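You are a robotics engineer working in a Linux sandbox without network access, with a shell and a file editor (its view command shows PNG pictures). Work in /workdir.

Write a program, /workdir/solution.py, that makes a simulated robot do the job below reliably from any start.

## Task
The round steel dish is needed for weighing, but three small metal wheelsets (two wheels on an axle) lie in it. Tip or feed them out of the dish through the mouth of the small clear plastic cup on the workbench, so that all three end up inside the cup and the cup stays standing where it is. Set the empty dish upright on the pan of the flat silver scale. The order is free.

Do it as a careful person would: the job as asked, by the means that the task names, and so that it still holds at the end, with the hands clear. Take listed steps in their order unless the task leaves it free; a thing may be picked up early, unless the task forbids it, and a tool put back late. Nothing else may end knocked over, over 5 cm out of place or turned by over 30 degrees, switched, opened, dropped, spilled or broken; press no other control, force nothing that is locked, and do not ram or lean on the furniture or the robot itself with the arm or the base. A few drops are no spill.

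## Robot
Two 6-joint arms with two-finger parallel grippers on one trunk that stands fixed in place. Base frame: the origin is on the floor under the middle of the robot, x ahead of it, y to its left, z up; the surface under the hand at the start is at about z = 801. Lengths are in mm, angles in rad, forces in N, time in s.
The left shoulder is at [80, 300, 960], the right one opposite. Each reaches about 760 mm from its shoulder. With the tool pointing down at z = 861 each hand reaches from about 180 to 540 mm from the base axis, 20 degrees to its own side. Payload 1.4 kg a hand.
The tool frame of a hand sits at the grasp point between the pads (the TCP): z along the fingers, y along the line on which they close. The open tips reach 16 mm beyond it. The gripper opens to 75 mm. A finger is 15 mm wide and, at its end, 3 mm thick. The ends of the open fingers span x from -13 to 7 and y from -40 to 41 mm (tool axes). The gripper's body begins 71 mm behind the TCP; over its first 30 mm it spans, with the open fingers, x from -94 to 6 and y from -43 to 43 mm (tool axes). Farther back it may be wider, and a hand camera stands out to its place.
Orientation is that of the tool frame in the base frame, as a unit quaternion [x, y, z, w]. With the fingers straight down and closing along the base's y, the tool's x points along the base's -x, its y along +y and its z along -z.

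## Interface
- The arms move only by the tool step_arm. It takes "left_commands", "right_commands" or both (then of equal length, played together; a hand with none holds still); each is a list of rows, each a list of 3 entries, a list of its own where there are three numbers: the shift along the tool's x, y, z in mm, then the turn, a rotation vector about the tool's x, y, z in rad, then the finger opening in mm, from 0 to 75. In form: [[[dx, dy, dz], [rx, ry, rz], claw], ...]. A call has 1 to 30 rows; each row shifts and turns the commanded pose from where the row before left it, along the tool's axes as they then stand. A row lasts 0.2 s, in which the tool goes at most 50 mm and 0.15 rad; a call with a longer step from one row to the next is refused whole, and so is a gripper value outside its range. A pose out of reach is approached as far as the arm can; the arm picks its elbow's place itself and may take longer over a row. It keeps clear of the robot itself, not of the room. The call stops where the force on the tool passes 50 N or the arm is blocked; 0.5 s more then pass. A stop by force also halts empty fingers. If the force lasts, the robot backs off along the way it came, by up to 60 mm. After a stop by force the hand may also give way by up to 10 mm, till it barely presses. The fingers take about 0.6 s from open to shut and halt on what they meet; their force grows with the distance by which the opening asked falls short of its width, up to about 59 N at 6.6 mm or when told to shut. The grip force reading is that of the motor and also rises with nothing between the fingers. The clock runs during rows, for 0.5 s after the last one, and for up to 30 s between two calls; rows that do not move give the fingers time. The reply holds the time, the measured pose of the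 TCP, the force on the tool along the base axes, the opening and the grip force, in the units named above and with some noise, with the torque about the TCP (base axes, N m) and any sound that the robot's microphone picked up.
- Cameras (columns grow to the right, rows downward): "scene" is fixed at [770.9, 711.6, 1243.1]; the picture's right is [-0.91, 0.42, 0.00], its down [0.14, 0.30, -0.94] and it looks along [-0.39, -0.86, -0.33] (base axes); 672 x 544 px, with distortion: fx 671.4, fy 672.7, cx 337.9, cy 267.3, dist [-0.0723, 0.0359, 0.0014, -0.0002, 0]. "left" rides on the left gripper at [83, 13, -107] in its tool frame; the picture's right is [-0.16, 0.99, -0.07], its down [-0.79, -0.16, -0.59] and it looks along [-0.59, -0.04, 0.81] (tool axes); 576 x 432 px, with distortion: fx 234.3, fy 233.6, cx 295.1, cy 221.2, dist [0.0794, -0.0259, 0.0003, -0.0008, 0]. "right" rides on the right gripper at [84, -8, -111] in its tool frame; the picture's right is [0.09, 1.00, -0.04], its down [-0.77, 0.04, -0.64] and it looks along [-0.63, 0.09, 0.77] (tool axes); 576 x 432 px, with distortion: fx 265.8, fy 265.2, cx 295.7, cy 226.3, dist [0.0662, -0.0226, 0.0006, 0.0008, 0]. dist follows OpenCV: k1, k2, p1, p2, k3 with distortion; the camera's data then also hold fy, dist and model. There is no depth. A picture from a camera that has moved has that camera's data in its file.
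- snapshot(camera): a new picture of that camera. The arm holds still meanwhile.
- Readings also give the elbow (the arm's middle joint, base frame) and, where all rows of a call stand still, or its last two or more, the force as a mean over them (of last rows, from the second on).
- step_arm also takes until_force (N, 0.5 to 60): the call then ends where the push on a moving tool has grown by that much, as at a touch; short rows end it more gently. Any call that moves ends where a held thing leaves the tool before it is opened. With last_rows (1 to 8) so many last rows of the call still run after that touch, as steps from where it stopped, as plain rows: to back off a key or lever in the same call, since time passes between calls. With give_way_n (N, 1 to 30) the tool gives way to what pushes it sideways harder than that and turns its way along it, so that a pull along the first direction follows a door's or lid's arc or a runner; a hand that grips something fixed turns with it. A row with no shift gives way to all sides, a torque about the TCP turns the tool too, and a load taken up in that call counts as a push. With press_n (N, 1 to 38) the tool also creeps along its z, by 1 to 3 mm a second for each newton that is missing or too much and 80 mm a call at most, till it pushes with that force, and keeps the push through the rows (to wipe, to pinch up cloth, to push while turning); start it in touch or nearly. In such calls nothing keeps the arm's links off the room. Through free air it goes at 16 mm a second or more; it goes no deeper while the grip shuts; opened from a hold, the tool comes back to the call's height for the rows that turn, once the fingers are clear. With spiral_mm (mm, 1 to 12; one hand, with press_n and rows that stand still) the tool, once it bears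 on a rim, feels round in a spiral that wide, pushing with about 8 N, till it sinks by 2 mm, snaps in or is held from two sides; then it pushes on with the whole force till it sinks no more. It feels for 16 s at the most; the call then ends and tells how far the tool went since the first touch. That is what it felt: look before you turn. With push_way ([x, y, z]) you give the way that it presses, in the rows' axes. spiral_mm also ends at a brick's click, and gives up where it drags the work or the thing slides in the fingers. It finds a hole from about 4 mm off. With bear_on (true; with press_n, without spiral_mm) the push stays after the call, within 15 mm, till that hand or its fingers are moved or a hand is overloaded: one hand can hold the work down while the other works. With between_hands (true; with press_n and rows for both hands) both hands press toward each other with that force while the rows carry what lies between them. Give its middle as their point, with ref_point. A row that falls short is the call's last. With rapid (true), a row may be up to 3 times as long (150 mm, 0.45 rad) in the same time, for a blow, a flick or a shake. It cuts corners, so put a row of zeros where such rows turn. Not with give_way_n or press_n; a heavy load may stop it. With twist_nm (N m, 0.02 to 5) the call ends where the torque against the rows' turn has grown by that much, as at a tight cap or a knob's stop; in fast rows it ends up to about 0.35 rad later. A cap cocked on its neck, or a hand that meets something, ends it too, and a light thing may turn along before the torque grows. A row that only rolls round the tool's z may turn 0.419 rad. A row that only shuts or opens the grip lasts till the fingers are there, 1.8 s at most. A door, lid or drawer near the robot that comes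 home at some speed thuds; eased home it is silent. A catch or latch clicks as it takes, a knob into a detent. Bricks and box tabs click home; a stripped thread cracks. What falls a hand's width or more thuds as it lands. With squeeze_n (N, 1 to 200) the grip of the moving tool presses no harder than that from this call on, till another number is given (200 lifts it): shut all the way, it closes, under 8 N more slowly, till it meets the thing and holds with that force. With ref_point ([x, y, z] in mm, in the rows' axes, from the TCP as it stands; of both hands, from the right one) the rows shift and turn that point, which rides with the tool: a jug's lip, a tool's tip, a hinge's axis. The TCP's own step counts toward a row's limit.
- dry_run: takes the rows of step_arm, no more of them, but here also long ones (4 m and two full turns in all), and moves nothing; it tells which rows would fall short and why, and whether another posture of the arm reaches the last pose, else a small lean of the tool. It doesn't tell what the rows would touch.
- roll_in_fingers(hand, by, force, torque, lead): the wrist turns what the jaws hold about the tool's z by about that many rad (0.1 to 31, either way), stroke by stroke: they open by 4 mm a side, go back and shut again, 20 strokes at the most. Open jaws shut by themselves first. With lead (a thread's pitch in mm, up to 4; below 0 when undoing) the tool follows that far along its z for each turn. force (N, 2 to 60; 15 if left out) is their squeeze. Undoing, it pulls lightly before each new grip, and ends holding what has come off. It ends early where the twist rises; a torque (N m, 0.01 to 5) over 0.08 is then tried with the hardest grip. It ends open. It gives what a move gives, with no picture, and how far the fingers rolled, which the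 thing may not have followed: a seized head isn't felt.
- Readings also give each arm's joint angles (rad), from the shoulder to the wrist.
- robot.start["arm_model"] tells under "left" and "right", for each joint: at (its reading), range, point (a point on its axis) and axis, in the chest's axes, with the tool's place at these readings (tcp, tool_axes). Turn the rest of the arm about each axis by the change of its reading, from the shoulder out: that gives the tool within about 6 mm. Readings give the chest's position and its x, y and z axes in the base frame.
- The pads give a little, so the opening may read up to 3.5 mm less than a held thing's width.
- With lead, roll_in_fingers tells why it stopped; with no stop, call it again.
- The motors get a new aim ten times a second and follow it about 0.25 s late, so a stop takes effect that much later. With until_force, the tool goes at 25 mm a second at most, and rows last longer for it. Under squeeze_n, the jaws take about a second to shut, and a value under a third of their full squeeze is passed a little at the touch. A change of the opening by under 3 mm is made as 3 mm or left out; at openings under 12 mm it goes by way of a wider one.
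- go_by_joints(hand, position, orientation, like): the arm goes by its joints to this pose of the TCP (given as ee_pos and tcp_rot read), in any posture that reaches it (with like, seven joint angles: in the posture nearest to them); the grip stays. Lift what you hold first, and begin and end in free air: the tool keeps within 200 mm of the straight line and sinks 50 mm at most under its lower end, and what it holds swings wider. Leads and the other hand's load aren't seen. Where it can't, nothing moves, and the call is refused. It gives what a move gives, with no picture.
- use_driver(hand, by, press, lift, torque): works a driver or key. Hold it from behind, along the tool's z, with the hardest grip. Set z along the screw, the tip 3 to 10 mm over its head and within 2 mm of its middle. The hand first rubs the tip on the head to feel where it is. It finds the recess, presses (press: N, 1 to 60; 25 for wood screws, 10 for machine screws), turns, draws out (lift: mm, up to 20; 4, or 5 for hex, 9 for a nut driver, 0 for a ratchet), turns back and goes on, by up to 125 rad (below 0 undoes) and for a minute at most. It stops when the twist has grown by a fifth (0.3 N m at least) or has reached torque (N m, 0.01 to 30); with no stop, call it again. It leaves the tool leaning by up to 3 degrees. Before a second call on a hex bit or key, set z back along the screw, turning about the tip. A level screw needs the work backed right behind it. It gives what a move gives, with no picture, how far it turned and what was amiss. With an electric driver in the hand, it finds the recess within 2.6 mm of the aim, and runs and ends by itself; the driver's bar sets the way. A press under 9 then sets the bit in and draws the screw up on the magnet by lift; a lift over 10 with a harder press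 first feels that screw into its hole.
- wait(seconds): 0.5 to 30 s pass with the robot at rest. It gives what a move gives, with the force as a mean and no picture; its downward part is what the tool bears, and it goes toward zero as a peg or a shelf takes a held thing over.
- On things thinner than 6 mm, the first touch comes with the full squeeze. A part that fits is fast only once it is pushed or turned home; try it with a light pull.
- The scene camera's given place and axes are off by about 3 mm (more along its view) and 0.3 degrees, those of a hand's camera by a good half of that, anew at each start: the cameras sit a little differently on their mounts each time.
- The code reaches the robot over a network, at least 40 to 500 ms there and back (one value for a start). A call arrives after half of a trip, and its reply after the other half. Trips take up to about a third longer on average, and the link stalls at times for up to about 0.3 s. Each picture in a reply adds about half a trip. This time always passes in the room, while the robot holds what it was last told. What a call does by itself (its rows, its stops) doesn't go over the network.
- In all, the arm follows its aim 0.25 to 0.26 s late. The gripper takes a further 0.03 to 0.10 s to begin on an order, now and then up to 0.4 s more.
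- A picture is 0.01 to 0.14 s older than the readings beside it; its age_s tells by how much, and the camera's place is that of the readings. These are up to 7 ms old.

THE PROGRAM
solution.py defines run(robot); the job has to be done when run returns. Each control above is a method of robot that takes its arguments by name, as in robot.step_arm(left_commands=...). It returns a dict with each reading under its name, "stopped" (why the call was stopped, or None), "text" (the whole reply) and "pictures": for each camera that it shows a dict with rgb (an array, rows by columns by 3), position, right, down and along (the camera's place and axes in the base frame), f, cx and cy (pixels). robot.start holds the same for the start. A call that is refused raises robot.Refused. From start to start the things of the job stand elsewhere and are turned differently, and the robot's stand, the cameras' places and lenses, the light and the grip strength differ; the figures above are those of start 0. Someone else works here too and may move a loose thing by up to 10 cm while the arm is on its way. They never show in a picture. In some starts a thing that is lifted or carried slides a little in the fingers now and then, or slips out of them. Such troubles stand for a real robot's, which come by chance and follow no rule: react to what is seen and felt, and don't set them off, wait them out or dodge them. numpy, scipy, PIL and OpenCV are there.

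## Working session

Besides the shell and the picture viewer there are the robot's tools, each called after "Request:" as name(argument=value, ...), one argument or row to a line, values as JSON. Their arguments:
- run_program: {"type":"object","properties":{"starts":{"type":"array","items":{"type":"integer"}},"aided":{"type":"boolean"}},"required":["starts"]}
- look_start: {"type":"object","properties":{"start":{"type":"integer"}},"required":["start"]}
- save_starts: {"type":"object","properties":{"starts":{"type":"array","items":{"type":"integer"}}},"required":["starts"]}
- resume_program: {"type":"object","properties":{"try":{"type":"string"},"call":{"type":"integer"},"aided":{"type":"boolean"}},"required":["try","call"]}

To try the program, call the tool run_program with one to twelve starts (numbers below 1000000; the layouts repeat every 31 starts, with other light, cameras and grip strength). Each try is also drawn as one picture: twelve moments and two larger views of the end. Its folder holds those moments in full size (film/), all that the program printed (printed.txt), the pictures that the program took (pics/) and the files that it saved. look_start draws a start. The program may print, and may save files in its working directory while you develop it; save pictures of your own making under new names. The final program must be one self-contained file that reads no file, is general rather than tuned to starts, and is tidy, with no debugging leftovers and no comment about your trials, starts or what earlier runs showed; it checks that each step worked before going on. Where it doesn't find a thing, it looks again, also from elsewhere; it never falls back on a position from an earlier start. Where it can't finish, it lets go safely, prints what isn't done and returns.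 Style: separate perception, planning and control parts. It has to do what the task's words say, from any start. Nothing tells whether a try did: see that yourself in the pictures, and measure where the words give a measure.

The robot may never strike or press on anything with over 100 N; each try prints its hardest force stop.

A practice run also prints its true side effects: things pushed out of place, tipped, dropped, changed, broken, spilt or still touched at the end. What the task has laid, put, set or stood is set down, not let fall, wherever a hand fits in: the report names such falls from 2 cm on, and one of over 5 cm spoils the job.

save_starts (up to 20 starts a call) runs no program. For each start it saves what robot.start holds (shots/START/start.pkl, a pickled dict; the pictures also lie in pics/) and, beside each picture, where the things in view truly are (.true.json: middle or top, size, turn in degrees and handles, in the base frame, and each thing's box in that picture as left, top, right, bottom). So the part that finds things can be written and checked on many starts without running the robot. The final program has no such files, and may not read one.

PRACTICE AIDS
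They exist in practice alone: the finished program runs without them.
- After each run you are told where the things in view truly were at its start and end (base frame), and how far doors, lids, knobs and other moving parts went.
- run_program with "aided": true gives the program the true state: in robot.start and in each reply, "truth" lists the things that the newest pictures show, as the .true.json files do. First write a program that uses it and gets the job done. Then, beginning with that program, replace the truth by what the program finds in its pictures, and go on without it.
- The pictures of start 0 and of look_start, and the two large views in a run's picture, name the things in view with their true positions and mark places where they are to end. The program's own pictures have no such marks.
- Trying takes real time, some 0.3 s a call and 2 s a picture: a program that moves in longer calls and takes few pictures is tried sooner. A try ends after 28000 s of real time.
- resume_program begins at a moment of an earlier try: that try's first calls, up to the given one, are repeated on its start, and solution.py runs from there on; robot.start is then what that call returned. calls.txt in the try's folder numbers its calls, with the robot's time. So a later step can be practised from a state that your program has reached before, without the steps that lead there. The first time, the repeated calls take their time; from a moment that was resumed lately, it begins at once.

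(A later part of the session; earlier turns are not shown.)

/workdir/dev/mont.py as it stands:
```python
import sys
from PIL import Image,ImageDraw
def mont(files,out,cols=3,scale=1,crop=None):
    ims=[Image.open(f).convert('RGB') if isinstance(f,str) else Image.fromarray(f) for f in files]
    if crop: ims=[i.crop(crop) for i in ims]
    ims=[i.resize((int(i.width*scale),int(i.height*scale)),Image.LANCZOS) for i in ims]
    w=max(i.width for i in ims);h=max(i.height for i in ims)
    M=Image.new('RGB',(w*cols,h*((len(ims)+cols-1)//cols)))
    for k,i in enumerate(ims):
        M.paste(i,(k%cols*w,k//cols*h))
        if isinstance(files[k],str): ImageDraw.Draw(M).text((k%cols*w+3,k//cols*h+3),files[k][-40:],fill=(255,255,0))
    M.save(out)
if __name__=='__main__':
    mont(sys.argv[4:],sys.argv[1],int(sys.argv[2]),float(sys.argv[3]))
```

Request:
run_program(
  starts=[0,20],
  aided=true,
)

```text
start 0: the program ran to its end; ended at 93 s after 92 calls; force stops 0; side effects: mixing cup tipped; mixing cup was pushed out of place; parts dish is still touched; picture: runs/005_start0/film.png
truly, at the start (base frame, mm): spare wheelset middle [487.0, 180.0, 821.0], turned -81.0 degrees; mixing cup middle [431.0, -22.0, 827.0], turned -16.0 degrees; spare wheelset middle [496.0, 123.0, 821.0], turned -81.0 degrees; spare wheelset middle [451.0, 145.0, 821.0], turned -81.0 degrees; steel parts dish middle [476.0, 149.0, 823.0], turned -81.0 degrees; kitchen scale pan top [489.0, -273.0, 820.0], turned -102.0 degrees; kitchen scale tare button middle [372.0, -306.0, 821.0], slid to -0.0 (shut 0.0, open 2.0); kitchen scale middle [471.0, -269.0, 810.0], turned -102.0 degrees; soldering iron cord middle [707.0, -239.0, 805.0]; sound decoder middle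 [742.0, 458.0, 863.0], turned -75.0 degrees; motor flywheel middle [741.0, 460.0, 847.0], turned to 0.0 degrees (shut 0.0, open 360.0); locomotive chassis middle [742.0, 455.0, 842.0], turned -75.0 degrees; wire harness middle [732.0, 502.0, 879.0], turned to -0.0 degrees (shut -100.0, open 0.0); harness socket middle [731.0, 508.0, 893.0], turned to -25.0 degrees (shut -25.0, open 90.0); front truck middle [724.0, 524.0, 829.0], turned to -0.0 degrees (shut 0.0, open 4.0); soldering iron middle [778.0, -121.0, 840.0], turned 2.0 degrees
truly, at the end (base frame, mm): spare wheelset middle [438.0, -132.0, 810.0], turned 17.0 degrees; mixing cup middle [438.0, -138.0, 824.0], turned 52.0 degrees; spare wheelset middle [523.0, -35.0, 807.0], turned 152.0 degrees; spare wheelset middle [365.0, -66.0, 820.0], turned 39.0 degrees; steel parts dish middle [411.0, -30.0, 826.0], turned -118.0 degrees; kitchen scale pan top [489.0, -273.0, 820.0], turned -102.0 degrees; kitchen scale middle [471.0, -269.0, 810.0], turned -102.0 degrees; kitchen scale tare button middle [372.0, -306.0, 821.0], slid to -0.0 (shut 0.0, open 2.0); soldering iron cord middle [707.0, -239.0, 805.0]; soldering iron middle [778.0, -121.0, 840.0], turned 2.0 degrees; soldering iron stand middle [796.0, -120.0, 826.0], turned -88.0 degrees
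truly, parts that move: kitchen scale tare button slides from 0 (shut) to 2 (open) mm: -0 at the start, -0 to -0 on the way, -0 at the end; motor flywheel turns from 0 (shut) to 360 (open) degrees: 0 at the start, 0 to 0 on the way, 0 at the end; wire harness turns from -100 (shut) to 0 (open) degrees: -0 at the start, -0 to -0 on the way, -0 at the end; harness socket turns from -25 (shut) to 90 (open) degrees: -25 at the start, -25 to -25 on the way, -25 at the end; front truck turns from 0 (shut) to 4 (open) degrees: -0 at the start, -0 to -0 on the way, -0 at the end; top pedestal drawer slides from 0 (shut) to 469 (open) mm: 0 at the start, 0 to 0 on the way, 0 at the end; rear truck turns from 0 (shut) to 4 (open) degrees: 0 at the start, 0 to 0 on the way, 0 at the end; orange motor lead turns from 0 (shut) to 40 (open) degrees: 0 at the start, 0 to 0 on the way, 0 at the end
[-205. -148.  284. -120.  -21. -186.] fk [ 0.  -0.2  0.1] F [-4.5, 5.8, -1.7] 2.8 28.7 None
corr t 81.9 cmd [ 374.7 -119.1  889.6] err [ 62.6 112.   -6. ] [ 2.9 -0.7  1.2] dq [-235. -182.  346. -150.  -31. -214.] fk [0.1 0.  0.1] F [-4.4, 5.1, -1.5] 2.8 28.9 None
corr t 82.9 cmd [ 366.  -131.9  889.6] err [ 71.3 124.8  -6. ] [ 2.9 -0.7  1.2] dq [-263. -222.  420. -186.  -41. -241.] fk [0.1 0.  0.1] F [-4.0, 4.6, -1.3] 2.8 27.9 None
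 t 85.2 cmd [428.6 -19.9 849.6] err [48.8 80.1  6.7] [-6.9  3.9 -0.3] dq [-250.  -24.   24.   11. -217. -193.] fk [ 0.  -0.1 -0.6] F [-2.3, -5.5, 2.0] 2.8 30.1 None
corr t 86.8 cmd [ 379.8 -100.   849.6] err [ 93.1 144.9  11.4] [ 3.5 -3.2  2.9] dq [-323. -148.  220.  -91.  -17. -284.] fk [-0.  -0.1 -0.2] F [8.0, 5.6, 6.7] 8.0 14.1 None
corr t 88.4 cmd [ 335.5 -164.9  849.6] err [136.2 204.7  14.9] [ 6.8 -6.2  3.9] dq [-425. -322.  540. -252.   30. -393.] fk [-0.4 -0.6 -0.6] F [4.1, 10.9, 6.1] 9.6 13.1 None
corr t 89.4 cmd [ 292.4 -224.6  849.6] err [179.1 264.2  15. ] [ 6.8 -6.2  3.9] dq [-545. -691. 1263. -614.   -9. -508.] fk [-0.2 -0.4 -0.7] F [4.6, 9.8, 5.5] 9.6 12.6 None
[473.9   37.52 852.98] [{'name': 'spare wheelset', 'centre': [438.0, -132.0, 810.0], 'size': [11.0, 25.0, 11.0], 'yaw': 17.0, 'tilt': 155, 'foot_top_z': [802.0, 817.0]}, {'name': 'spare wheelset', 'centre': [523.0, -35.0, 807.0], 'size': [11.0, 25.0, 11.0], 'yaw': 152.0, 'tilt': 146, 'foot_top_z': [799.0, 815.0]}, {'name': 'spare wheelset', 'centre': [389.0, -27.0, 818.0], 'size': [11.0, 25.0, 11.0], 'yaw': 38.0, 'tilt': 163, 'foot_top_z': [811.0, 826.0]}]
 t 91.8 cmd [ 292.4 -224.6  849.6] err [153.6 229.8   5.4] [ 2.7 -2.6  1.5] dq [-490. -710. 1333. -653.  -93. -459.] fk [-0.3 -0.2 -0.1] F [0.3, 4.3, 2.3] 17.8 1.3 None
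 t 92.7 cmd [ 292.4 -224.6  919.6] err [153.5 229.8 -64.4] [ 2.7 -2.5  1.5] dq [-490. -639. 1447. -794.  -92. -455.] fk [-0.2 -0.2 -0.3] F [-1.5, 4.3, 1.6] 17.8 1.4 None
[{'name': 'spare wheelset', 'centre': [438.0, -132.0, 810.0], 'size': [11.0, 25.0, 11.0], 'yaw': 17.0, 'tilt': 155, 'foot_top_z': [802.0, 817.0]}, {'name': 'mixing cup', 'centre': [438.0, -138.0, 824.0], 'size': [54.0, 52.0, 52.0], 'yaw': 52.0, 'tilt': 82, 'foot_top_z': [789.0, 858.0]}, {'name': 'spare wheelset', 'centre': [523.0, -35.0, 807.0], 'size': [11.0, 25.0, 11.0], 'yaw': 152.0, 'tilt': 146, 'foot_top_z': [799.0, 815.0]}, {'name': 'spare wheelset', 'centre': [365.0, -66.0, 820.0], 'size': [11.0, 25.0, 11.0], 'yaw': 39.0, 'tilt': 158, 'foot_top_z': [812.0, 828.0]}]

start 20: the program ran to its end; ended at 130 s after 103 calls; force stops 1, the hardest at 65 N; side effects: none; picture: runs/005_start20/film.png
truly, at the start (base frame, mm): spare wheelset middle [524.0, 213.0, 865.0], turned -73.0 degrees; mixing cup middle [482.0, -29.0, 871.0], turned -176.0 degrees; spare wheelset middle [541.0, 156.0, 865.0], turned -73.0 degrees; spare wheelset middle [492.0, 172.0, 865.0], turned -73.0 degrees; steel parts dish middle [517.0, 180.0, 866.0], turned -73.0 degrees; kitchen scale pan top [493.0, -244.0, 863.0], turned -100.0 degrees; kitchen scale tare button middle [372.0, -281.0, 864.0], slid to -0.0 (shut 0.0, open 2.0); kitchen scale middle [474.0, -240.0, 854.0], turned -100.0 degrees; soldering iron cord middle [754.0, -248.0, 848.0]; steel probe middle [729.0, 503.0, 847.0], turned -87.0 degrees; rear truck middle [819.0, 415.0, 872.0], turned to 0.0 degrees (shut 0.0, open 4.0); soldering iron middle [817.0, -117.0, 884.0], turned -1.0 degrees; sound decoder middle [803.0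, 485.0, 908.0], turned -77.0 degrees; locomotive chassis middle [803.0, 482.0, 887.0], turned -77.0 degrees; motor flywheel middle [802.0, 487.0, 891.0], turned to 0.0 degrees (shut 0.0, open 360.0)
truly, at the end (base frame, mm): spare wheelset middle [476.0, 202.0, 865.0], turned -67.0 degrees; mixing cup middle [488.0, -47.0, 871.0], turned 179.0 degrees; spare wheelset middle [497.0, 231.0, 865.0], turned 161.0 degrees; spare wheelset middle [448.0, 190.0, 865.0], turned 73.0 degrees; steel parts dish middle [439.0, 248.0, 866.0], turned 27.0 degrees; kitchen scale pan top [493.0, -244.0, 863.0], turned -100.0 degrees; kitchen scale middle [474.0, -240.0, 854.0], turned -100.0 degrees; kitchen scale tare button middle [372.0, -281.0, 864.0], slid to -0.0 (shut 0.0, open 2.0); soldering iron cord middle [754.0, -248.0, 848.0]; soldering iron middle [817.0, -117.0, 884.0], turned -1.0 degrees; soldering iron stand middle [835.0, -116.0, 870.0], turned -91.0 degrees; top pedestal drawer middle [614.0, -7.0, 548.0], slid to 0.0 (shut 0.0, open 487.0)
truly, parts that move: kitchen scale tare button slides from 0 (shut) to 2 (open) mm: -0 at the start, -0 to -0 on the way, -0 at the end; rear truck turns from 0 (shut) to 4 (open) degrees: 0 at the start, 0 to 0 on the way, 0 at the end; motor flywheel turns from 0 (shut) to 360 (open) degrees: 0 at the start, 0 to 0 on the way, 0 at the end; top pedestal drawer slides from 0 (shut) to 487 (open) mm: 0 at the start, 0 to 0 on the way, 0 at the end; wire harness turns from -100 (shut) to 0 (open) degrees: -0 at the start, -0 to -0 on the way, -0 at the end; rear truck trailing wheelset turns from 0 (shut) to 360 (open) degrees: 0 at the start, 0 to 0 on the way, 0 at the end
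e
corr t 116.7 cmd [928.9 -44.7 934.6] err [-595.3  -42.6   10.8] [  0.5 -15.9 -26.3] dq [  650. -1084.  1600.  -211.   242.    75.] fk [-0.2 -0.4 -0.6] F [-2.5, 5.1, -0.8] 0.0 12.1 None
corr t 117.7 cmd [1074.8   15.5  934.6] err [-741.2 -102.8   10.8] [  0.5 -15.9 -26.3] dq [  752. -1128.  1600.   -71.   277.   170.] fk [-0.2 -0.4 -0.6] F [-2.8, 4.4, -1.7] 0.0 11.6 None
 t 120.8 cmd [479.5 -27.  894.6] err [-321.5   15.   -18.6] [  1.3 -14.8 -27.1] dq [ 745. -911. 1512. -689.  317.  159.] fk [-0.5 -0.2 -0.1] F [0.7, -3.3, -0.1] 0.0 11.5 None
corr t 123.2 cmd [801.  -42.1 894.6] err [-474.1  -68.    35.2] [  0.5 -15.9 -26.3] dq [ 632. -631.  800. -176.  246.   74.] fk [ 0.3 -0.2  0.2] F [-4.6, 8.4, -2.4] 0.0 11.5 None
corr t 124.2 cmd [953.6  41.  894.6] err [-626.2 -151.1   35.4] [  0.5 -15.9 -26.3] dq [  784. -1049.  1545.  -266.   294.   199.] fk [-0.2 -0.   0.2] F [-2.4, 4.6, -1.1] 0.0 11.6 None
corr t 125.3 cmd [1105.7  124.   894.6] err [-778.3 -234.1   35.4] [  0.5 -15.9 -26.3] dq [  879. -1005.  1467.  -490.   346.   361.] fk [-0.2 -0.   0.2] F [-2.3, 5.4, -1.2] 0.0 11.3 None
[ 329.9  -112.05  918.38] [{'name': 'spare wheelset', 'centre': [476.0, 202.0, 865.0], 'size': [12.0, 26.0, 12.0], 'yaw': -67.0, 'tilt': 3, 'foot_top_z': [859.0, 871.0]}, {'name': 'spare wheelset', 'centre': [497.0, 231.0, 865.0], 'size': [12.0, 26.0, 12.0], 'yaw': 161.0, 'tilt': 111, 'foot_top_z': [857.0, 872.0]}, {'name': 'spare wheelset', 'centre': [448.0, 190.0, 865.0], 'size': [12.0, 26.0, 12.0], 'yaw': 73.0, 'tilt': 33, 'foot_top_z': [857.0, 873.0]}]
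 t 127.9 cmd [1105.7  124.   894.6] err [-778.4 -234.2   35.4] [  0.5 -15.9 -26.5] dq [  879. -1005.  1467.  -490.   345.   358.] fk [-0.2  0.1  0.2] F [-1.3, 2.8, -0.1] 17.8 0.3 None
 t 129.0 cmd [1105.7  124.   964.6] err [-778.6 -233.9  -34.6] [  0.6 -15.8 -26.5] dq [ 883. -967. 1516. -467.  344.  343.] fk [ 0.  -0.2  0.2] F [-2.1, 3.4, -0.8] 17.8 0.1 None
[{'name': 'spare wheelset', 'centre': [476.0, 202.0, 865.0], 'size': [12.0, 26.0, 12.0], 'yaw': -67.0, 'tilt': 3, 'foot_top_z': [859.0, 871.0]}, {'name': 'mixing cup', 'centre': [488.0, -47.0, 871.0], 'size': [56.0, 54.0, 54.0], 'yaw': 179.0, 'tilt': 0, 'foot_top_z': [844.0, 898.0]}, {'name': 'spare wheelset', 'centre': [497.0, 231.0, 865.0], 'size': [12.0, 26.0, 12.0], 'yaw': 161.0, 'tilt': 111, 'foot_top_z': [857.0, 872.0]}, {'name': 'spare wheelset', 'centre': [448.0, 190.0, 865.0], 'size': [12.0, 26.0, 12.0], 'yaw': 73.0, 'tilt': 33, 'foot_top_z': [857.0, 873.0]}]
```

```bash
cd /workdir; sed 's/dq \[[^]]*\] fk \[[^]]*\]//' runs/005_start0/printed.txt | cut -c1-420 | head -64; python dev/mont.py /tmp/a.png 4 0.85 $(ls runs/005_start0/pics/*.png | tail -n +4 | head -16)
```

```text
 t 0.8 cmd [399.6 300.4 913. ] err [-1.2  0.1 -7.1] [ 0.1  0.9 -0. ]  F [-1.0, -0.3, -2.2] 75.0 0.0 None
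 t 1.7 cmd [ 397.1 -299.7  913. ] err [-2.9  0.3 -6.3] [-0.1  1.   0.1]  F [0.1, 0.3, -2.9] 75.0 0.0 None
 t 4.3 cmd [ 391. -132.  863.] err [ 0.1 -1.2  0. ] [-0.1  0.3 -0.3]  F [4.3, 2.0, 0.3] 75.0 0.1 None
 t 6.4 cmd [487.2 180.  893. ] err [1.7 0.8 3.6] [-0.4 -0.7 -0.3]  F [-12.8, 4.2, -3.0] 26.2 0.2 None
 t 7.5 cmd [487.2 180.  846. ] err [ 1.6 -0.   6.5] [-0.4 -0.6 -0.1]  F [1.4, -0.4, 1.6] 26.2 0.1 None
corr t 8.4 cmd [485.6 180.1 846. ] err [0.3 1.  2.7] [-0.2 -0.  -0.2]  F [2.0, 0.1, 1.3] 26.2 0.1 None
corr t 9.3 cmd [486.9 179.  846. ] err [-1.   1.9  2.5] [-0.2 -0.  -0.2]  F [-4.1, 1.5, 0.0] 26.2 0.0 None
corr t 10.3 cmd [488.2 178.1 846. ] err [0.3 1.4 2.9] [-0.3 -0.4 -0.2]  F [-7.7, 2.2, 1.0] 26.2 0.1 None
 t 11.5 cmd [488.2 178.1 835.2] err [2.9 0.9 7. ] [-0.5 -1.  -0.2]  F [0.4, 1.1, 1.9] 26.2 0.0 None
down t 12.4 cmd [488.2 178.1 832.7] err [2.5 0.1 6.6] [-0.4 -0.7 -0.2]  F [-0.2, 0.4, 1.9] 26.2 0.1 None
down t 13.4 cmd [488.2 178.1 830.2] err [2.6 0.2 7.4] [-0.4 -0.8 -0.2]  F [0.3, -0.4, 1.5] 26.2 0.1 None
down t 14.3 cmd [488.2 178.1 827.7] err [3.  0.2 7. ] [-0.4 -0.8 -0.2]  F [-0.6, -0.1, 1.8] 26.0 0.2 None
down t 15.2 cmd [488.2 178.1 825.2] err [3.1 0.1 9.4] [-0.4 -0.8 -0.2]  F [1.4, 0.0, 2.6] 26.0 0.1 None
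touch tip [491.1  178.17 818.57] floor 816.0 [487. 180. 821.]
 t 17.7 cmd [488.2 178.1 830.2] err [2.3 0.5 3. ] [-0.2 -0.6 -0.2]  F [3.9, -0.8, 2.2] 10.4 23.2 None
 t 19.7 cmd [488.2 178.1 898. ] err [ 1.1  1.3 -4. ] [ 0.1  0.1 -0.2]  F [-3.0, 1.4, -1.2] 10.4 23.3 None
[489.3 179.4 894. ] [{'name': 'spare wheelset', 'centre': [485.0, 185.0, 881.0], 'size': [11.0, 25.0, 11.0], 'yaw': -80.0, 'tilt': 51, 'foot_top_z': [873.0, 889.0]}, {'name': 'spare wheelset', 'centre': [496.0, 123.0, 821.0], 'size': [11.0, 25.0, 11.0], 'yaw': -81.0, 'tilt': 0, 'foot_top_z': [816.0, 827.0]}, {'name': 'spare wheelset', 'centre': [451.0, 145.0, 821.0], 'size': [11.0, 25.0, 11.0], 'yaw': -81.0, 'tilt': 
 t 22.4 cmd [428.6 -19.9 889.6] err [ 1.3  4.9 -3.2] [0.8 0.8 1.4]  F [-4.1, 4.1, -1.2] 10.4 22.9 None
corr t 23.3 cmd [427.3 -24.8 889.6] err [ 2.4  9.5 -3. ] [0.7 0.7 1.4]  F [-2.4, 1.5, -1.1] 10.4 23.0 None
corr t 24.3 cmd [426.2 -29.5 889.6] err [ 3.5 14.2 -3. ] [0.7 0.7 1.4]  F [-1.6, 0.7, -1.8] 10.4 23.3 None
corr t 25.2 cmd [425.1 -34.1 889.6] err [ 4.6 18.8 -3. ] [0.7 0.7 1.4]  F [-0.7, 1.5, -0.8] 10.4 22.8 None
 t 26.8 cmd [428.6 -19.9 849.6] err [ 2.6  5.2 31.4] [0.6 0.6 1.4]  F [1.9, -2.9, 1.1] 10.4 22.4 None
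corr t 27.7 cmd [426.  -25.1 849.6] err [ 5.2 10.4 31.4] [0.6 0.6 1.4]  F [2.3, -2.2, -0.1] 10.4 22.9 None
corr t 28.6 cmd [423.4 -30.4 849.6] err [ 7.8 15.7 31.4] [0.6 0.6 1.4]  F [2.8, -2.2, 1.2] 10.4 23.1 None
corr t 29.6 cmd [420.8 -35.6 849.6] err [10.4 20.9 31.4] [0.6 0.6 1.4]  F [3.0, -1.6, 1.6] 10.4 22.5 None
[433.6  -16.78 869.38] [{'name': 'spare wheelset', 'centre': [432.0, -1.0, 861.0], 'size': [11.0, 25.0, 11.0], 'yaw': -149.0, 'tilt': 54, 'foot_top_z': [850.0, 872.0]}, {'name': 'spare wheelset', 'centre': [496.0, 123.0, 821.0], 'size': [11.0, 25.0, 11.0], 'yaw': -81.0, 'tilt': 0, 'foot_top_z': [816.0, 827.0]}, {'name': 'spare wheelset', 'centre': [451.0, 145.0, 821.0], 'size': [11.0, 25.0, 11.0], 'yaw': -81.0, 'tilt
 t 31.9 cmd [420.8 -35.6 849.6] err [ 9.2 21.6 28.1] [0.6 0.7 1.1]  F [3.2, -3.7, 0.5] 18.4 0.0 None
 t 33.2 cmd [420.8 -35.6 919.6] err [  9.1  22.1 -13.2] [0.7 1.  1.1]  F [0.2, -0.3, -2.4] 18.4 0.0 None
[{'name': 'spare wheelset', 'centre': [443.0, -23.0, 811.0], 'size': [11.0, 25.0, 11.0], 'yaw': -3.0, 'tilt': 82, 'foot_top_z': [804.0, 817.0]}, {'name': 'mixing cup', 'centre': [434.0, -23.0, 827.0], 'size': [54.0, 52.0, 52.0], 'yaw': -18.0, 'tilt': 0, 'foot_top_z': [801.0, 853.0]}, {'name': 'spare wheelset', 'centre': [496.0, 123.0, 821.0], 'size': [11.0, 25.0, 11.0], 'yaw': -81.0, 'tilt': 0, 'foot_top_z': [816.0, 
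 t 36.0 cmd [493.8 122.7 893. ] err [ 8.1 21.6 -0.6] [-0.1 -0.2  0.6]  F [3.2, -0.9, 0.8] 26.4 0.1 None
 t 37.1 cmd [493.8 122.7 845.9] err [ 9.6 20.8  3.7] [-0.2 -0.5  0.5]  F [0.1, -0.1, 2.3] 26.4 0.1 None
corr t 38.0 cmd [484.3 101.8 845.9] err [ 8.3 22.4  0.2] [-0.2  0.2  0.8]  F [2.2, -1.2, 1.2] 26.4 0.1 None
corr t 39.0 cmd [485.5 100.3 845.9] err [ 6.8 23.5 -0.2] [-0.2  0.2  0.7]  F [-5.2, 2.1, 0.1] 26.4 0.0 None
corr t 40.0 cmd [487.   99.1 845.9] err [ 8.3 23.1 -0.2] [-0.3 -0.1  0.8]  F [-2.6, 1.9, -0.2] 26.4 0.0 None
 t 41.1 cmd [487.   99.1 838.1] err [10.3 21.8  3.2] [-0.4 -0.4  0.8]  F [0.8, 0.1, 1.3] 26.4 0.0 None
down t 42.2 cmd [487.   99.1 835.6] err [10.4 21.7  2.9] [-0.5 -0.3  0.8]  F [-0.3, 0.3, 2.0] 26.4 0.1 None
down t 43.1 cmd [487.   99.1 833.1] err [ 9.3 22.6  2.3] [-0.4 -0.2  0.8]  F [1.2, 0.0, 2.5] 26.4 0.1 None
down t 44.0 cmd [487.   99.1 830.6] err [ 9.3 22.5  4.6] [-0.4 -0.2  0.8]  F [-0.7, 0.0, 2.0] 26.4 0.1 None
touch tip [498.47 121.94 819.32] floor 816.0 [496. 123. 821.]
 t 46.5 cmd [487.   99.1 835.6] err [10.  20.9  0.2] [-0.4 -0.3  1. ]  F [2.5, -0.2, 1.5] 10.4 21.3 None
 t 48.6 cmd [487.   99.1 898. ] err [  5.9  22.5 -12.6] [0.2 1.2 0.9]  F [-6.9, 2.9, -2.2] 10.4 20.9 None
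[492.9 121.6 885.4] [{'name': 'spare wheelset', 'centre': [443.0, -23.0, 811.0], 'size': [11.0, 25.0, 11.0], 'yaw': -3.0, 'tilt': 82, 'foot_top_z': [804.0, 817.0]}, {'name': 'spare wheelset', 'centre': [490.0, 130.0, 871.0], 'size': [11.0, 25.0, 11.0], 'yaw': -76.0, 'tilt': 49, 'foot_top_z': [863.0, 879.0]}, {'name': 'spare wheelset', 'centre': [451.0, 145.0, 821.0], 'size': [11.0, 25.0, 11.0], 'yaw': -81.0, 'tilt': 
 t 51.2 cmd [428.6 -19.9 889.6] err [ 9.8 23.  -9.9] [0.6 0.7 1.5]  F [6.5, -4.9, 0.7] 10.4 21.6 None
corr t 52.1 cmd [418.8 -42.9 889.6] err [13.3 27.7 -2.2] [-0.3 -0.1  0.8]  F [-7.4, 6.4, -2.0] 10.4 20.9 None
corr t 53.2 cmd [415.3 -47.7 889.6] err [16.7 32.3 -2. ] [-0.4 -0.2  0.7]  F [-4.3, 3.8, -0.7] 10.4 21.1 None
corr t 54.1 cmd [411.9 -52.2 889.6] err [20.1 36.8 -2. ] [-0.4 -0.2  0.7]  F [-4.7, 2.9, -1.6] 10.4 21.5 None
 t 56.0 cmd [428.6 -19.9 849.6] err [21.1 35.7  3.8] [-0.2 -0.7  1.3]  F [1.4, -1.4, 2.4] 10.4 21.1 None
corr t 57.1 cmd [407.5 -55.6 849.6] err [31.6 51.1  6.6] [-0.  -1.4  1.3]  F [-3.1, 4.0, 1.8] 10.4 21.3 None
corr t 58.1 cmd [397.  -71.1 849.6] err [42.1 66.5  6.5] [-0.  -1.4  1.3]  F [-3.1, 3.0, 2.7] 10.4 21.4 None
corr t 59.0 cmd [386.5 -86.4 849.6] err [52.5 81.8  6.5] [-0.  -1.4  1.3]  F [-3.1, 3.5, 2.4] 10.4 21.3 None
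[441.4   -6.68 844.48] [{'name': 'spare wheelset', 'centre': [447.0, -30.0, 815.0], 'size': [11.0, 25.0, 11.0], 'yaw': 81.0, 'tilt': 59, 'foot_top_z': [805.0, 824.0]}, {'name': 'spare wheelset', 'centre': [442.0, 11.0, 838.0], 'size': [11.0, 25.0, 11.0], 'yaw': -140.0, 'tilt': 51, 'foot_top_z': [828.0, 848.0]}, {'name': 'spare wheelset', 'centre': [451.0, 145.0, 821.0], 'size': [11.0, 25.0, 11.0], 'yaw': -81.0, 'tilt
 t 61.5 cmd [386.5 -86.4 849.6] err [51.4 80.1  6. ] [-0.3 -1.2  1.1]  F [-0.8, 1.7, 0.9] 18.4 0.1 None
 t 63.3 cmd [386.5 -86.4 919.6] err [ 48.   81.2 -12.4] [1.1 0.7 1. ]  F [-4.7, 3.6, -2.9] 18.4 0.0 None
[{'name': 'spare wheelset', 'centre': [446.0, -46.0, 812.0], 'size': [11.0, 25.0, 11.0], 'yaw': 107.0, 'tilt': 5, 'foot_top_z': [806.0, 819.0]}, {'name': 'mixing cup', 'centre': [446.0, -35.0, 824.0], 'size': [54.0, 52.0, 52.0], 'yaw': 4.0, 'tilt': 82, 'foot_top_z': [783.0, 864.0]}, {'name': 'spare wheelset', 'centre': [523.0, -35.0, 807.0], 'size': [11.0, 25.0, 11.0], 'yaw': 152.0, 'tilt': 146, 'foot_top_z': [799.0,
 t 65.9 cmd [446.5 144.3 893. ] err [40.9 78.2 -5.3] [0.1 0.7 0.1]  F [-1.8, 0.5, -0.1] 26.4 0.0 None
 t 67.0 cmd [446.5 144.3 845.4] err [45.1 77.8  7.2] [-0.3 -0.7  0.4]  F [0.7, 0.1, 3.9] 26.4 0.4 None
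corr t 68.4 cmd [401.4  66.5 845.4] err [50.5 99.9 -2.7] [ 4.2 -0.6  2.1]  F [5.0, 3.3, 1.3] 26.8 2.4 None
corr t 69.3 cmd [396.   44.4 845.4] err [42.8 98.1 -2.9] [4.  0.1 1.7]  F [-1.7, 4.9, -0.1] 26.8 2.1 None
corr t 70.3 cmd [403.7  46.2 845.4] err [35.  97.  -3.2] [4.1 1.5 1.6]  F [-5.3, 5.2, 1.6] 26.6 1.8 None
 t 71.5 cmd [403.7  46.2 840.5] err [35.1 96.8  1.3] [4.1 1.8 1.8]  F [-5.3, 4.5, 4.6] 26.6 1.4 None
down t 72.5 cmd [403.7  46.2 838. ] err [35.3 96.7  3.5] [4.1 1.6 1.8]  F [-4.7, 4.0, 5.0] 26.6 1.6 None
touch tip [443.49 143.61 826.13] floor 816.0 [451. 145. 821.]
 t 75.0 cmd [403.7  46.2 843. ] err [50.  97.3  3.8] [ 3.4 -1.1  2.9]  F [-0.3, 4.7, 3.6] 11.6 11.2 None
 t 76.9 cmd [403.7  46.2 898. ] err [ 40.2  84.7 -13.1] [1.3 1.2 1.5]  F [-2.8, 0.8, -4.7] 2.8 29.2 None
```

View /tmp/a.png

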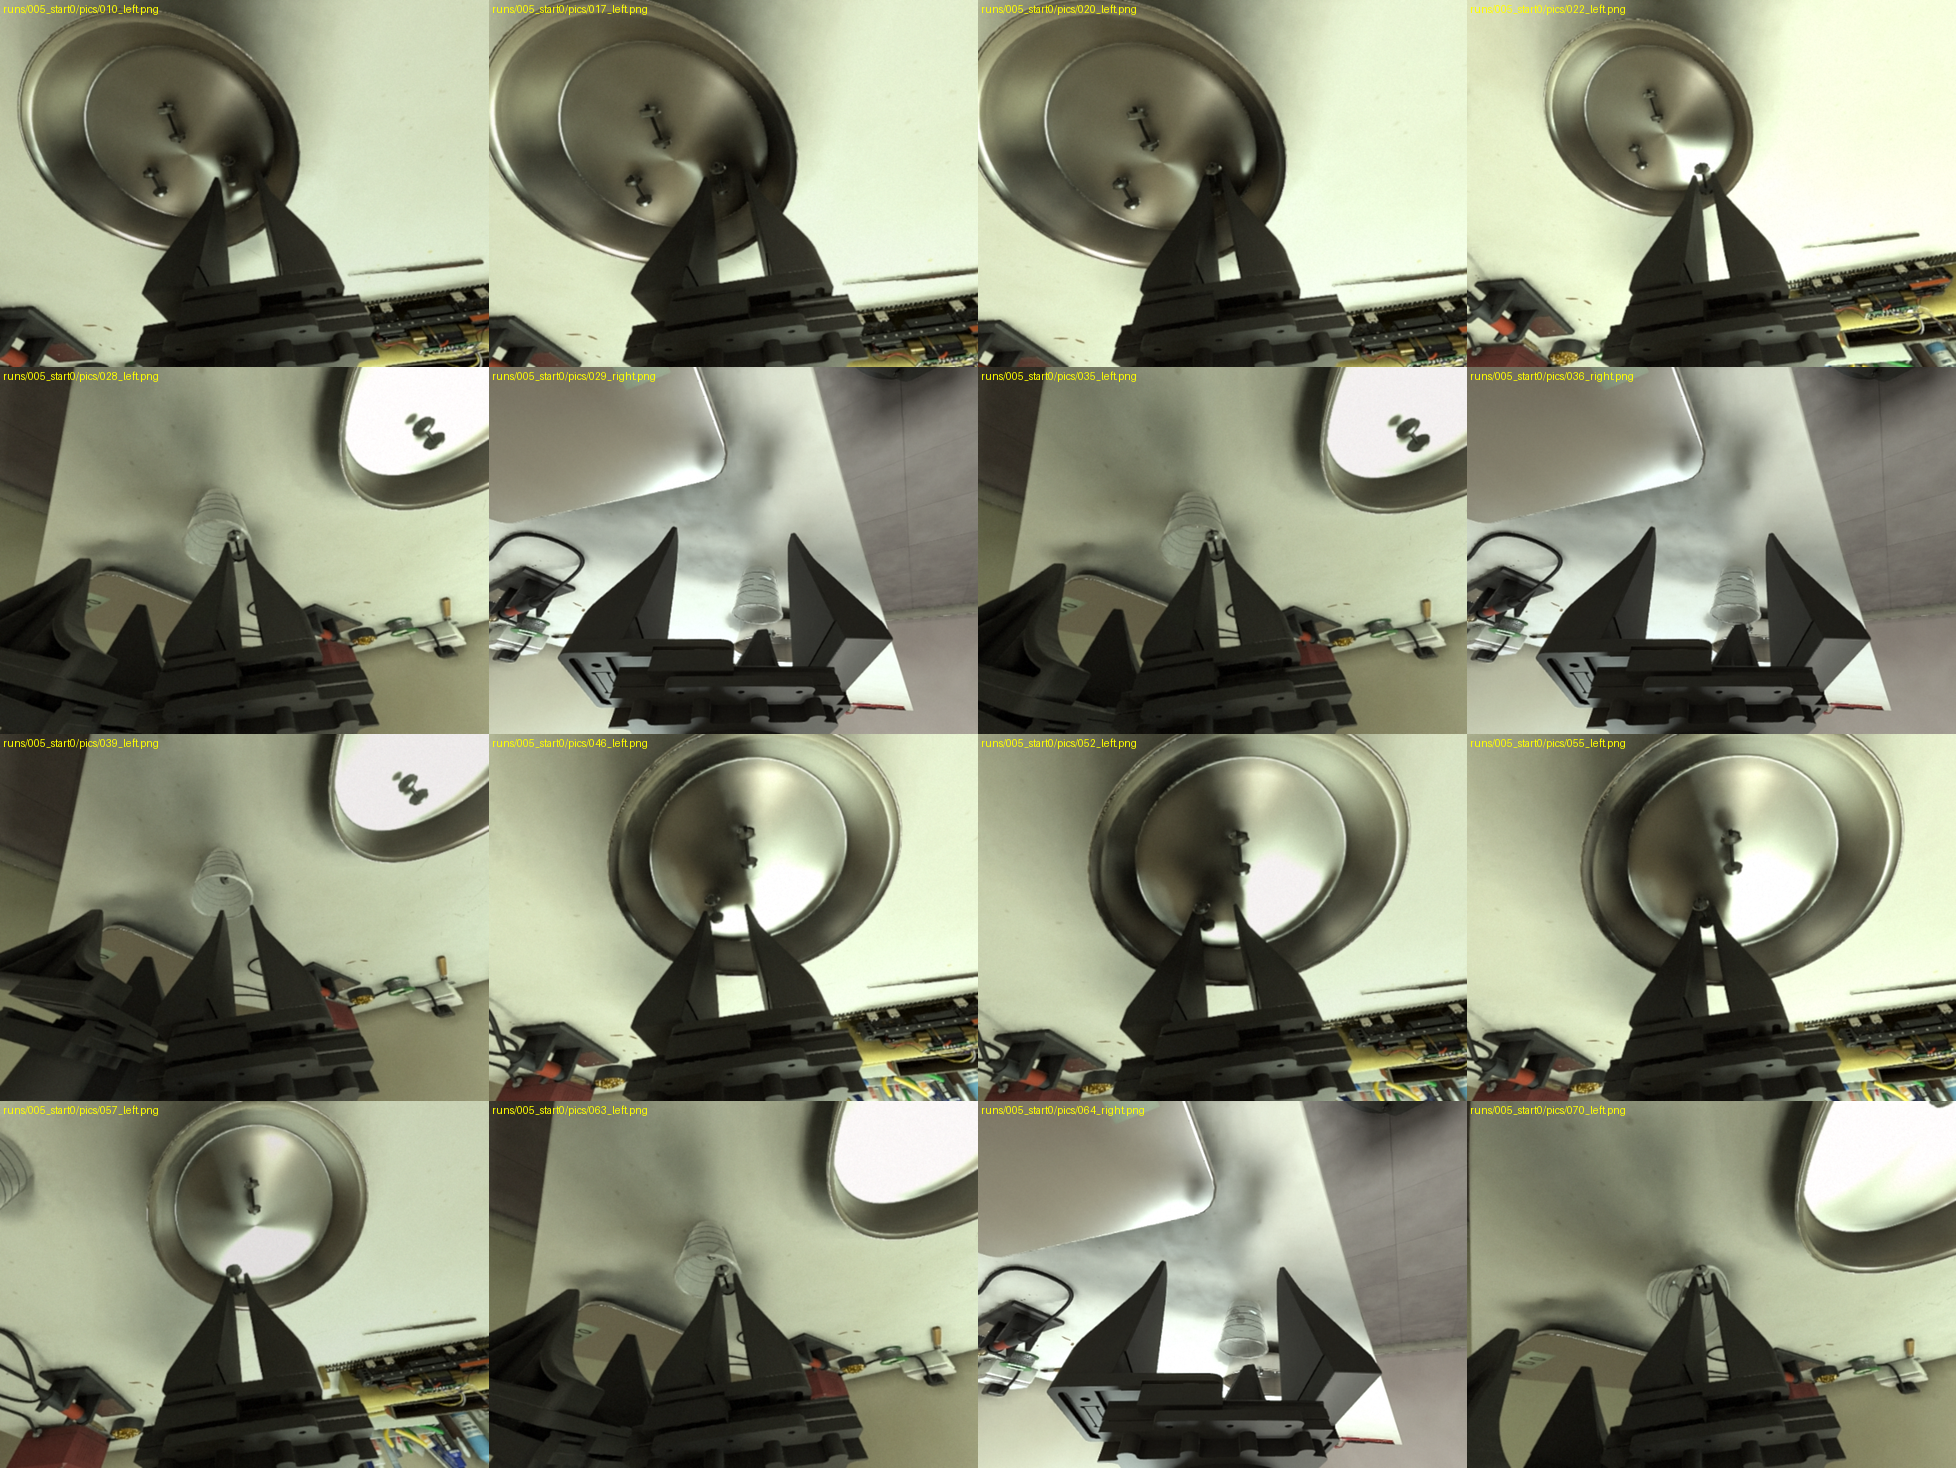

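```bash
cd /workdir; python -c "
import pickle
for r in ['005_start0','005_start20']:
  L=pickle.load(open(f'/workdir/runs/{r}/log.pkl','rb'))
  base=set(L[0]['read'])
  for l in L:
    print(l['tag'],{k:v for k,v in l['read'].items() if k not in base}, l['read']['stopped'])
print(L[4]['read']['text'])
"; sed 's/dq \[[^]]*\] fk \[[^]]*\]//' runs/005_start20/printed.txt | cut -c1-330 | head -34
```

```text
pre {} None
down {} None
shut {'left_mean force': [1.66, -0.3, 1.02], 'right_mean force': [2.3, 0.83, 0.64]} None
lift {} None
cup {'left hand out of reach, approached as far as the arm can': 'row 1 (row 1: the arm would meet the other arm; short by 5.0 mm and 0.0 rad)'} None
cup {"right joints allow a turn about the tool's z of": [2.618, -1.571]} None
in {'left hand out of reach, approached as far as the arm can': 'row 1 (row 1: the arm would meet the other arm; short by 6.0 mm and 0.0 rad)'} None
in {"right joints allow a turn about the tool's z of": [2.618, -1.571]} None
out {'left hand out of reach, approached as far as the arm can': 'row 3 (row 3: the arm would meet the other arm; short by 9.0 mm and 0.0 rad)'} None
pre {} None
down {} None
shut {'left_mean force': [1.49, -0.63, 1.63], 'right_mean force': [2.31, 0.88, 0.69]} None
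lift {} None
cup {'left hand out of reach, approached as far as the arm can': 'row 1 (row 1: the arm would meet the other arm; short by 6.0 mm and 0.0 rad)'} None
cup {"right joints allow a turn about the tool's z of": [2.618, -1.571]} None
in {'left hand out of reach, approached as far as the arm can': 'row 1 (row 1: the arm would meet the other arm; short by 19.0 mm and 0.0 rad)'} None
in {"right joints allow a turn about the tool's z of": [2.618, -1.571]} None
out {} None
pre {} None
down {} None
shut {'left_mean force': [-2.08, 4.59, 2.78], 'right_mean force': [2.72, 0.76, 0.37]} None
lift {} None
cup {'left hand out of reach, approached as far as the arm can': 'row 1 (row 1: the arm would meet the other arm; short by 16.0 mm and 0.0 rad)'} None
cup {"right joints allow a turn about the tool's z of": [2.618, -1.571]} None
in {'left hand out of reach, approached as far as the arm can': 'row 1 (row 1: the arm would meet the other arm; short by 24.0 mm and 0.0 rad)'} None
in {"right joints allow a turn about the tool's z of": [2.618, -1.571]} None
out {'left hand out of reach, approached as far as the arm can': 'row 1 (row 1: the arm would meet the other arm; short by 11.0 mm and 0.0 rad)'} None
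pre {} None
down {} None
shut {'left_mean force': [-3.75, 0.93, -0.36], 'right_mean force': [-0.14, -0.53, 1.29]} None
lift {'left hand out of reach, approached as far as the arm can': 'row 3 (row 3: joint 4 at its end (1 is at the shoulder); short by 12.0 mm and 0.0 rad)'} None
cup {'left hand out of reach, approached as far as the arm can': 'row 1 (row 1: the arm would meet the other arm; short by 27.0 mm and 0.0 rad)'} None
cup {"right joints allow a turn about the tool's z of": [2.618, -1.396]} None
in {'left hand out of reach, approached as far as the arm can': 'row 1 (row 1: the arm would meet the other arm; short by 24.0 mm and 0.0 rad)'} None
in {"right joints allow a turn about the tool's z of": [2.618, -1.396]} None
out {'left hand out of reach, approached as far as the arm can': 'row 1 (row 1: the arm would meet the other arm; short by 13.0 mm and 0.0 rad)'} None
pre {'stops so far': '1, the hardest at 65 N'} None
down {'stops so far': '1, the hardest at 65 N'} None
shut {'left_mean force': [-4.45, 0.78, -0.26], 'right_mean force': [0.1, -0.04, -0.03], 'stops so far': '1, the hardest at 65 N'} None
lift {'stops so far': '1, the hardest at 65 N'} None
cup {'left hand out of reach, approached as far as the arm can': 'row 1 (row 1: the arm would meet the other arm; short by 20.0 mm and 0.0 rad)', 'stops so far': '1, the hardest at 65 N'} None
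cup {"right joints allow a turn about the tool's z of": [2.618, -1.396]} None
in {'left hand out of reach, approached as far as the arm can': 'row 1 (row 1: the arm would meet the other arm; short by 29.0 mm and 0.0 rad)', 'stops so far': '1, the hardest at 65 N'} None
in {"right joints allow a turn about the tool's z of": [2.618, -1.396]} None
out {'stops so far': '1, the hardest at 65 N'} None
pre {'stops so far': '1, the hardest at 65 N'} None
down {'stops so far': '1, the hardest at 65 N'} None
shut {'left_mean force': [0.05, -0.09, -0.45], 'right_mean force': [-0.01, -0.69, 0.0], 'stops so far': '1, the hardest at 65 N'} None
lift {'stops so far': '1, the hardest at 65 N'} None
cup {'left hand out of reach, approached as far as the arm can': 'row 1 (row 1: the arm would meet the other arm; short by 27.0 mm and 0.0 rad)', 'stops so far': '1, the hardest at 65 N'} None
cup {"right joints allow a turn about the tool's z of": [2.618, -1.396]} None
in {'left hand out of reach, approached as far as the arm can': 'row 1 (row 1: the arm would meet the other arm; short by 29.0 mm and 0.0 rad)', 'stops so far': '1, the hardest at 65 N'} None
in {"right joints allow a turn about the tool's z of": [2.618, -1.396]} None
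out {'left hand out of reach, approached as far as the arm can': 'row 1 (row 1: the arm would meet the other arm; short by 12.0 mm and 0.0 rad)', 'stops so far': '1, the hardest at 65 N'} None
clock: 27.2
left_ee_pos: [437.6, 5.3, 900.5]
left_tcp_rot: [0.335, 0.927, -0.055, 0.157]
left_contact_force: [5.0, -2.9, 1.0]
left_moment: [0.07, 0.02, 0.03]
left_finger_gap: 10.8
left_grip_force: 22.0
left_joint angles: [0.663, 0.7, 0.0, 1.192, 0.915, 1.566, -0.028]
left_elbow: [210.1, 183.0, 1161.9]
left hand out of reach, approached as far as the arm can: row 1 (row 1: the arm would meet the other arm; short by 27.0 mm and 0.0 rad)
right_ee_pos: [443.5, -141.1, 913.5]
right_tcp_rot: [-0.469, 0.869, 0.001, 0.154]
right_contact_force: [0.2, -0.8, 0.8]
right_moment: [-0.03, 0.05, -0.05]
right_finger_gap: 74.9
right_grip_force: 0.0
right_joint angles: [0.442, 0.426, 0.0, 1.569, 0.836, 1.553, -0.546]
right_elbow: [177.1, -244.9, 1200.0]
left joints allow a turn about the tool's z of: [0.0, -2.094]
chest position: [0.0, -0.0, 959.9]
chest axes: [[1.0, 0.0, 0.0], [0.0, 1.0, 0.0], [0.0, 0.0, 1.0]]
 t 1.3 cmd [398.1 297.3 958. ] err [ 0.1  0.1 -5.8] [ 0.1  0.9 -0. ]  F [-0.9, -0.7, -2.5] 74.9 0.1 None
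 t 2.8 cmd [ 396.2 -300.2  958. ] err [-1.1  0.2 -5.4] [-0.  1.  0.]  F [-2.5, -0.1, -3.4] 74.9 0.1 None
 t 5.4 cmd [ 442. -139.  908.] err [ 1.6 -2.2  5.4] [ 0.4 -0.4 -0.6]  F [-2.5, -2.0, 1.2] 74.9 0.1 None
 t 7.3 cmd [524.2 213.1 938. ] err [-17.   17.1  -0.6] [-0.7 -2.1 -3.9]  F [-3.0, 1.0, -4.3] 26.2 0.1 None
 t 8.5 cmd [524.2 213.1 889. ] err [-25.4  16.5   5.3] [-0.7 -0.  -3.9]  F [9.4, -1.0, 2.9] 26.2 0.0 None
corr t 9.7 cmd [549.6 196.5 889. ] err [-27.   16.3   4.2] [-0.6 -0.2 -3.9]  F [-12.0, 3.3, -3.1] 26.2 0.1 None
corr t 10.7 cmd [551.2 196.8 889. ] err [-21.9  15.5   5. ] [-0.8 -1.5 -3.9]  F [-11.7, 2.9, -3.4] 26.2 0.0 None
corr t 11.9 cmd [546.1 197.5 889. ] err [-31.   16.8  -3.7] [-0.5  1.3 -3.9]  F [12.6, -2.4, 0.2] 26.2 0.0 None
 t 13.3 cmd [546.1 197.5 884.8] err [-31.3  16.4  -3.2] [-0.5  1.3 -3.9]  F [12.6, -1.8, 1.3] 26.2 0.1 None
down t 14.4 cmd [546.1 197.5 882.3] err [-31.1  16.3  -3.1] [-0.5  1.3 -3.9]  F [6.8, 0.2, 1.1] 26.2 0.0 None
down t 15.4 cmd [546.1 197.5 879.8] err [-32.3  16.4  -2.9] [-0.5  1.4 -3.9]  F [-4.8, 1.6, -1.4] 26.2 0.0 None
down t 16.4 cmd [546.1 197.5 877.3] err [-31.3  16.1  -0.5] [-0.6  1.2 -3.9]  F [13.2, -1.8, 1.8] 26.2 0.1 None
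touch tip [514.61 213.54 860.77] floor 859.0 [524. 213. 865.]
 t 19.1 cmd [546.1 197.5 882.3] err [-31.3  17.5   0.9] [-0.2  0.8 -3.9]  F [-4.2, 0.9, 0.7] 10.8 22.2 None
 t 21.1 cmd [546.1 197.5 943. ] err [-15.5  15.7 -33.4] [-0.6 -3.4 -3.9]  F [-12.3, 1.1, -3.0] 10.8 21.9 None
[530.6 213.2 909.6] [{'name': 'spare wheelset', 'centre': [536.0, 218.0, 890.0], 'size': [12.0, 26.0, 12.0], 'yaw': -79.0, 'tilt': 58, 'foot_top_z': [881.0, 899.0]}, {'name': 'spare wheelset', 'centre': [539.0, 163.0, 865.0], 'size': [12.0, 26.0, 12.0], 'yaw': -73.0, 'tilt': 59, 'foot_top_z': [857.0, 873.0]}, {'name': 'spare whe
 t 24.2 cmd [479.5 -27.  934.6] err [-41.8  32.4 -33.9] [ 0.6  0.5 -1.7]  F [6.5, -3.8, 1.9] 10.8 22.1 None
corr t 25.2 cmd [521.3 -59.5 934.6] err [-83.7  64.8 -34.1] [ 0.7  0.6 -1.8]  F [5.2, -3.3, 1.5] 10.8 21.5 None
corr t 26.2 cmd [563.2 -91.8 934.6] err [-125.6   97.1  -34.1] [ 0.7  0.6 -1.8]  F [4.9, -3.6, 1.4] 10.8 22.2 None
corr t 27.2 cmd [ 605.1 -124.2  934.6] err [-167.5  129.5  -34.1] [ 0.7  0.6 -1.8]  F [5.0, -2.9, 1.0] 10.8 22.0 None
 t 30.2 cmd [479.5 -27.  894.6] err [-138.9  111.7  -10.8] [-4.6 -5.9 -2.3]  F [3.3, -4.6, 6.7] 10.8 21.7 None
corr t 32.2 cmd [ 618.4 -138.8  894.6] err [-178.7  136.2  -14.6] [ 0.2  0.6 -2.5]  F [-6.7, 6.1, 4.1] 10.8 22.0 None
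corr t 33.3 cmd [ 658.2 -163.2  894.6] err [-217.5  159.7  -15.3] [ 0.2  0.6 -2.5]  F [-5.2, 4.5, 4.1] 10.8 21.7 None
corr t 34.2 cmd [ 697.  -186.8  894.6] err [-256.3  183.3  -15.3] [ 0.2  0.6 -2.5]  F [-4.9, 4.9, 3.2] 10.8 21.4 None
[443.2   -5.45 867.68] [{'name': 'spare wheelset', 'centre': [452.0, -1.0, 862.0], 'size': [12.0, 26.0, 12.0], 'yaw': -151.0, 'tilt': 59, 'foot_top_z': [851.0, 873.0]}, {'name': 'spare wheelset', 'centre': [472.0, 4.0, 861.0], 'size': [12.0, 26.0, 12.0], 'yaw': 96.0, 'tilt': 113, 'foot_top_z': [851.0, 871.0]}, {'name': 'spare wh
 t 37.0 cmd [ 697.  -186.8  894.6] err [-255.1  182.1  -15.1] [ 0.3  0.2 -2.4]  F [-5.2, 5.0, 3.8] 17.5 0.1 None
 t 38.1 cmd [ 697.  -186.8  964.6] err [-254.9  181.9  -84.9] [ 0.3  0.1 -2.4]  F [-4.3, 4.7, 4.8] 17.5 0.0 None
[{'name': 'spare wheelset', 'centre': [451.0, 1.0, 861.0], 'size': [12.0, 26.0, 12.0], 'yaw': -99.0, 'tilt': 51, 'foot_top_z': [852.0, 869.0]}, {'name': 'mixing cup', 'centre': [488.0, -45.0, 871.0], 'size': [56.0, 54.0, 54.0], 'yaw': 179.0, 'tilt': 0, 'foot_top_z': [844.0, 898.0]}, {'name': 'spare wheelset', 'centre': [475.0, 5
 t 42.0 cmd [538.9 155.4 938. ] err [-171.6  170.5  -59.7] [ -2.3 -15.5  -3.9]  F [0.4, -5.5, 17.2] 25.5 0.1 None
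 t 43.3 cmd [538.9 155.4 888.9] err [-168.9  166.7   -7.8] [ -3.4 -16.4  -4.1]  F [-1.2, -1.5, 6.8] 26.2 0.1 stopped in row 2 (left hand): the force on the tool passed its limit at 65 N (the readings are from after the stop); the commanded pose is now the measured one
corr t 45.7 cmd [707.8 -11.4 888.9] err [-191.7  161.7   35.6] [ -2.7 -15.6  -4.2]  F [-9.0, 3.6, -1.3] 26.2 0.1 None
corr t 46.7 cmd [730.6  -6.3 888.9] err [-192.7  158.    41.1] [ -2.5 -15.8  -3.8]  F [-7.3, 1.3, -2.2] 26.2 0.0 None
corr t 47.7 cmd [731.6  -2.7 888.9] err [-191.8  158.5   42.4] [ -2.4 -15.9  -3.7]  F [-6.4, 1.2, -1.8] 26.2 0.1 None
 t 49.5 cmd [731.6  -2.7 838.5] err [-178.8  154.5   47.5] [ -2.3 -16.   -3.7]  F [0.0, -1.2, 2.0] 26.2 0.0 None
```

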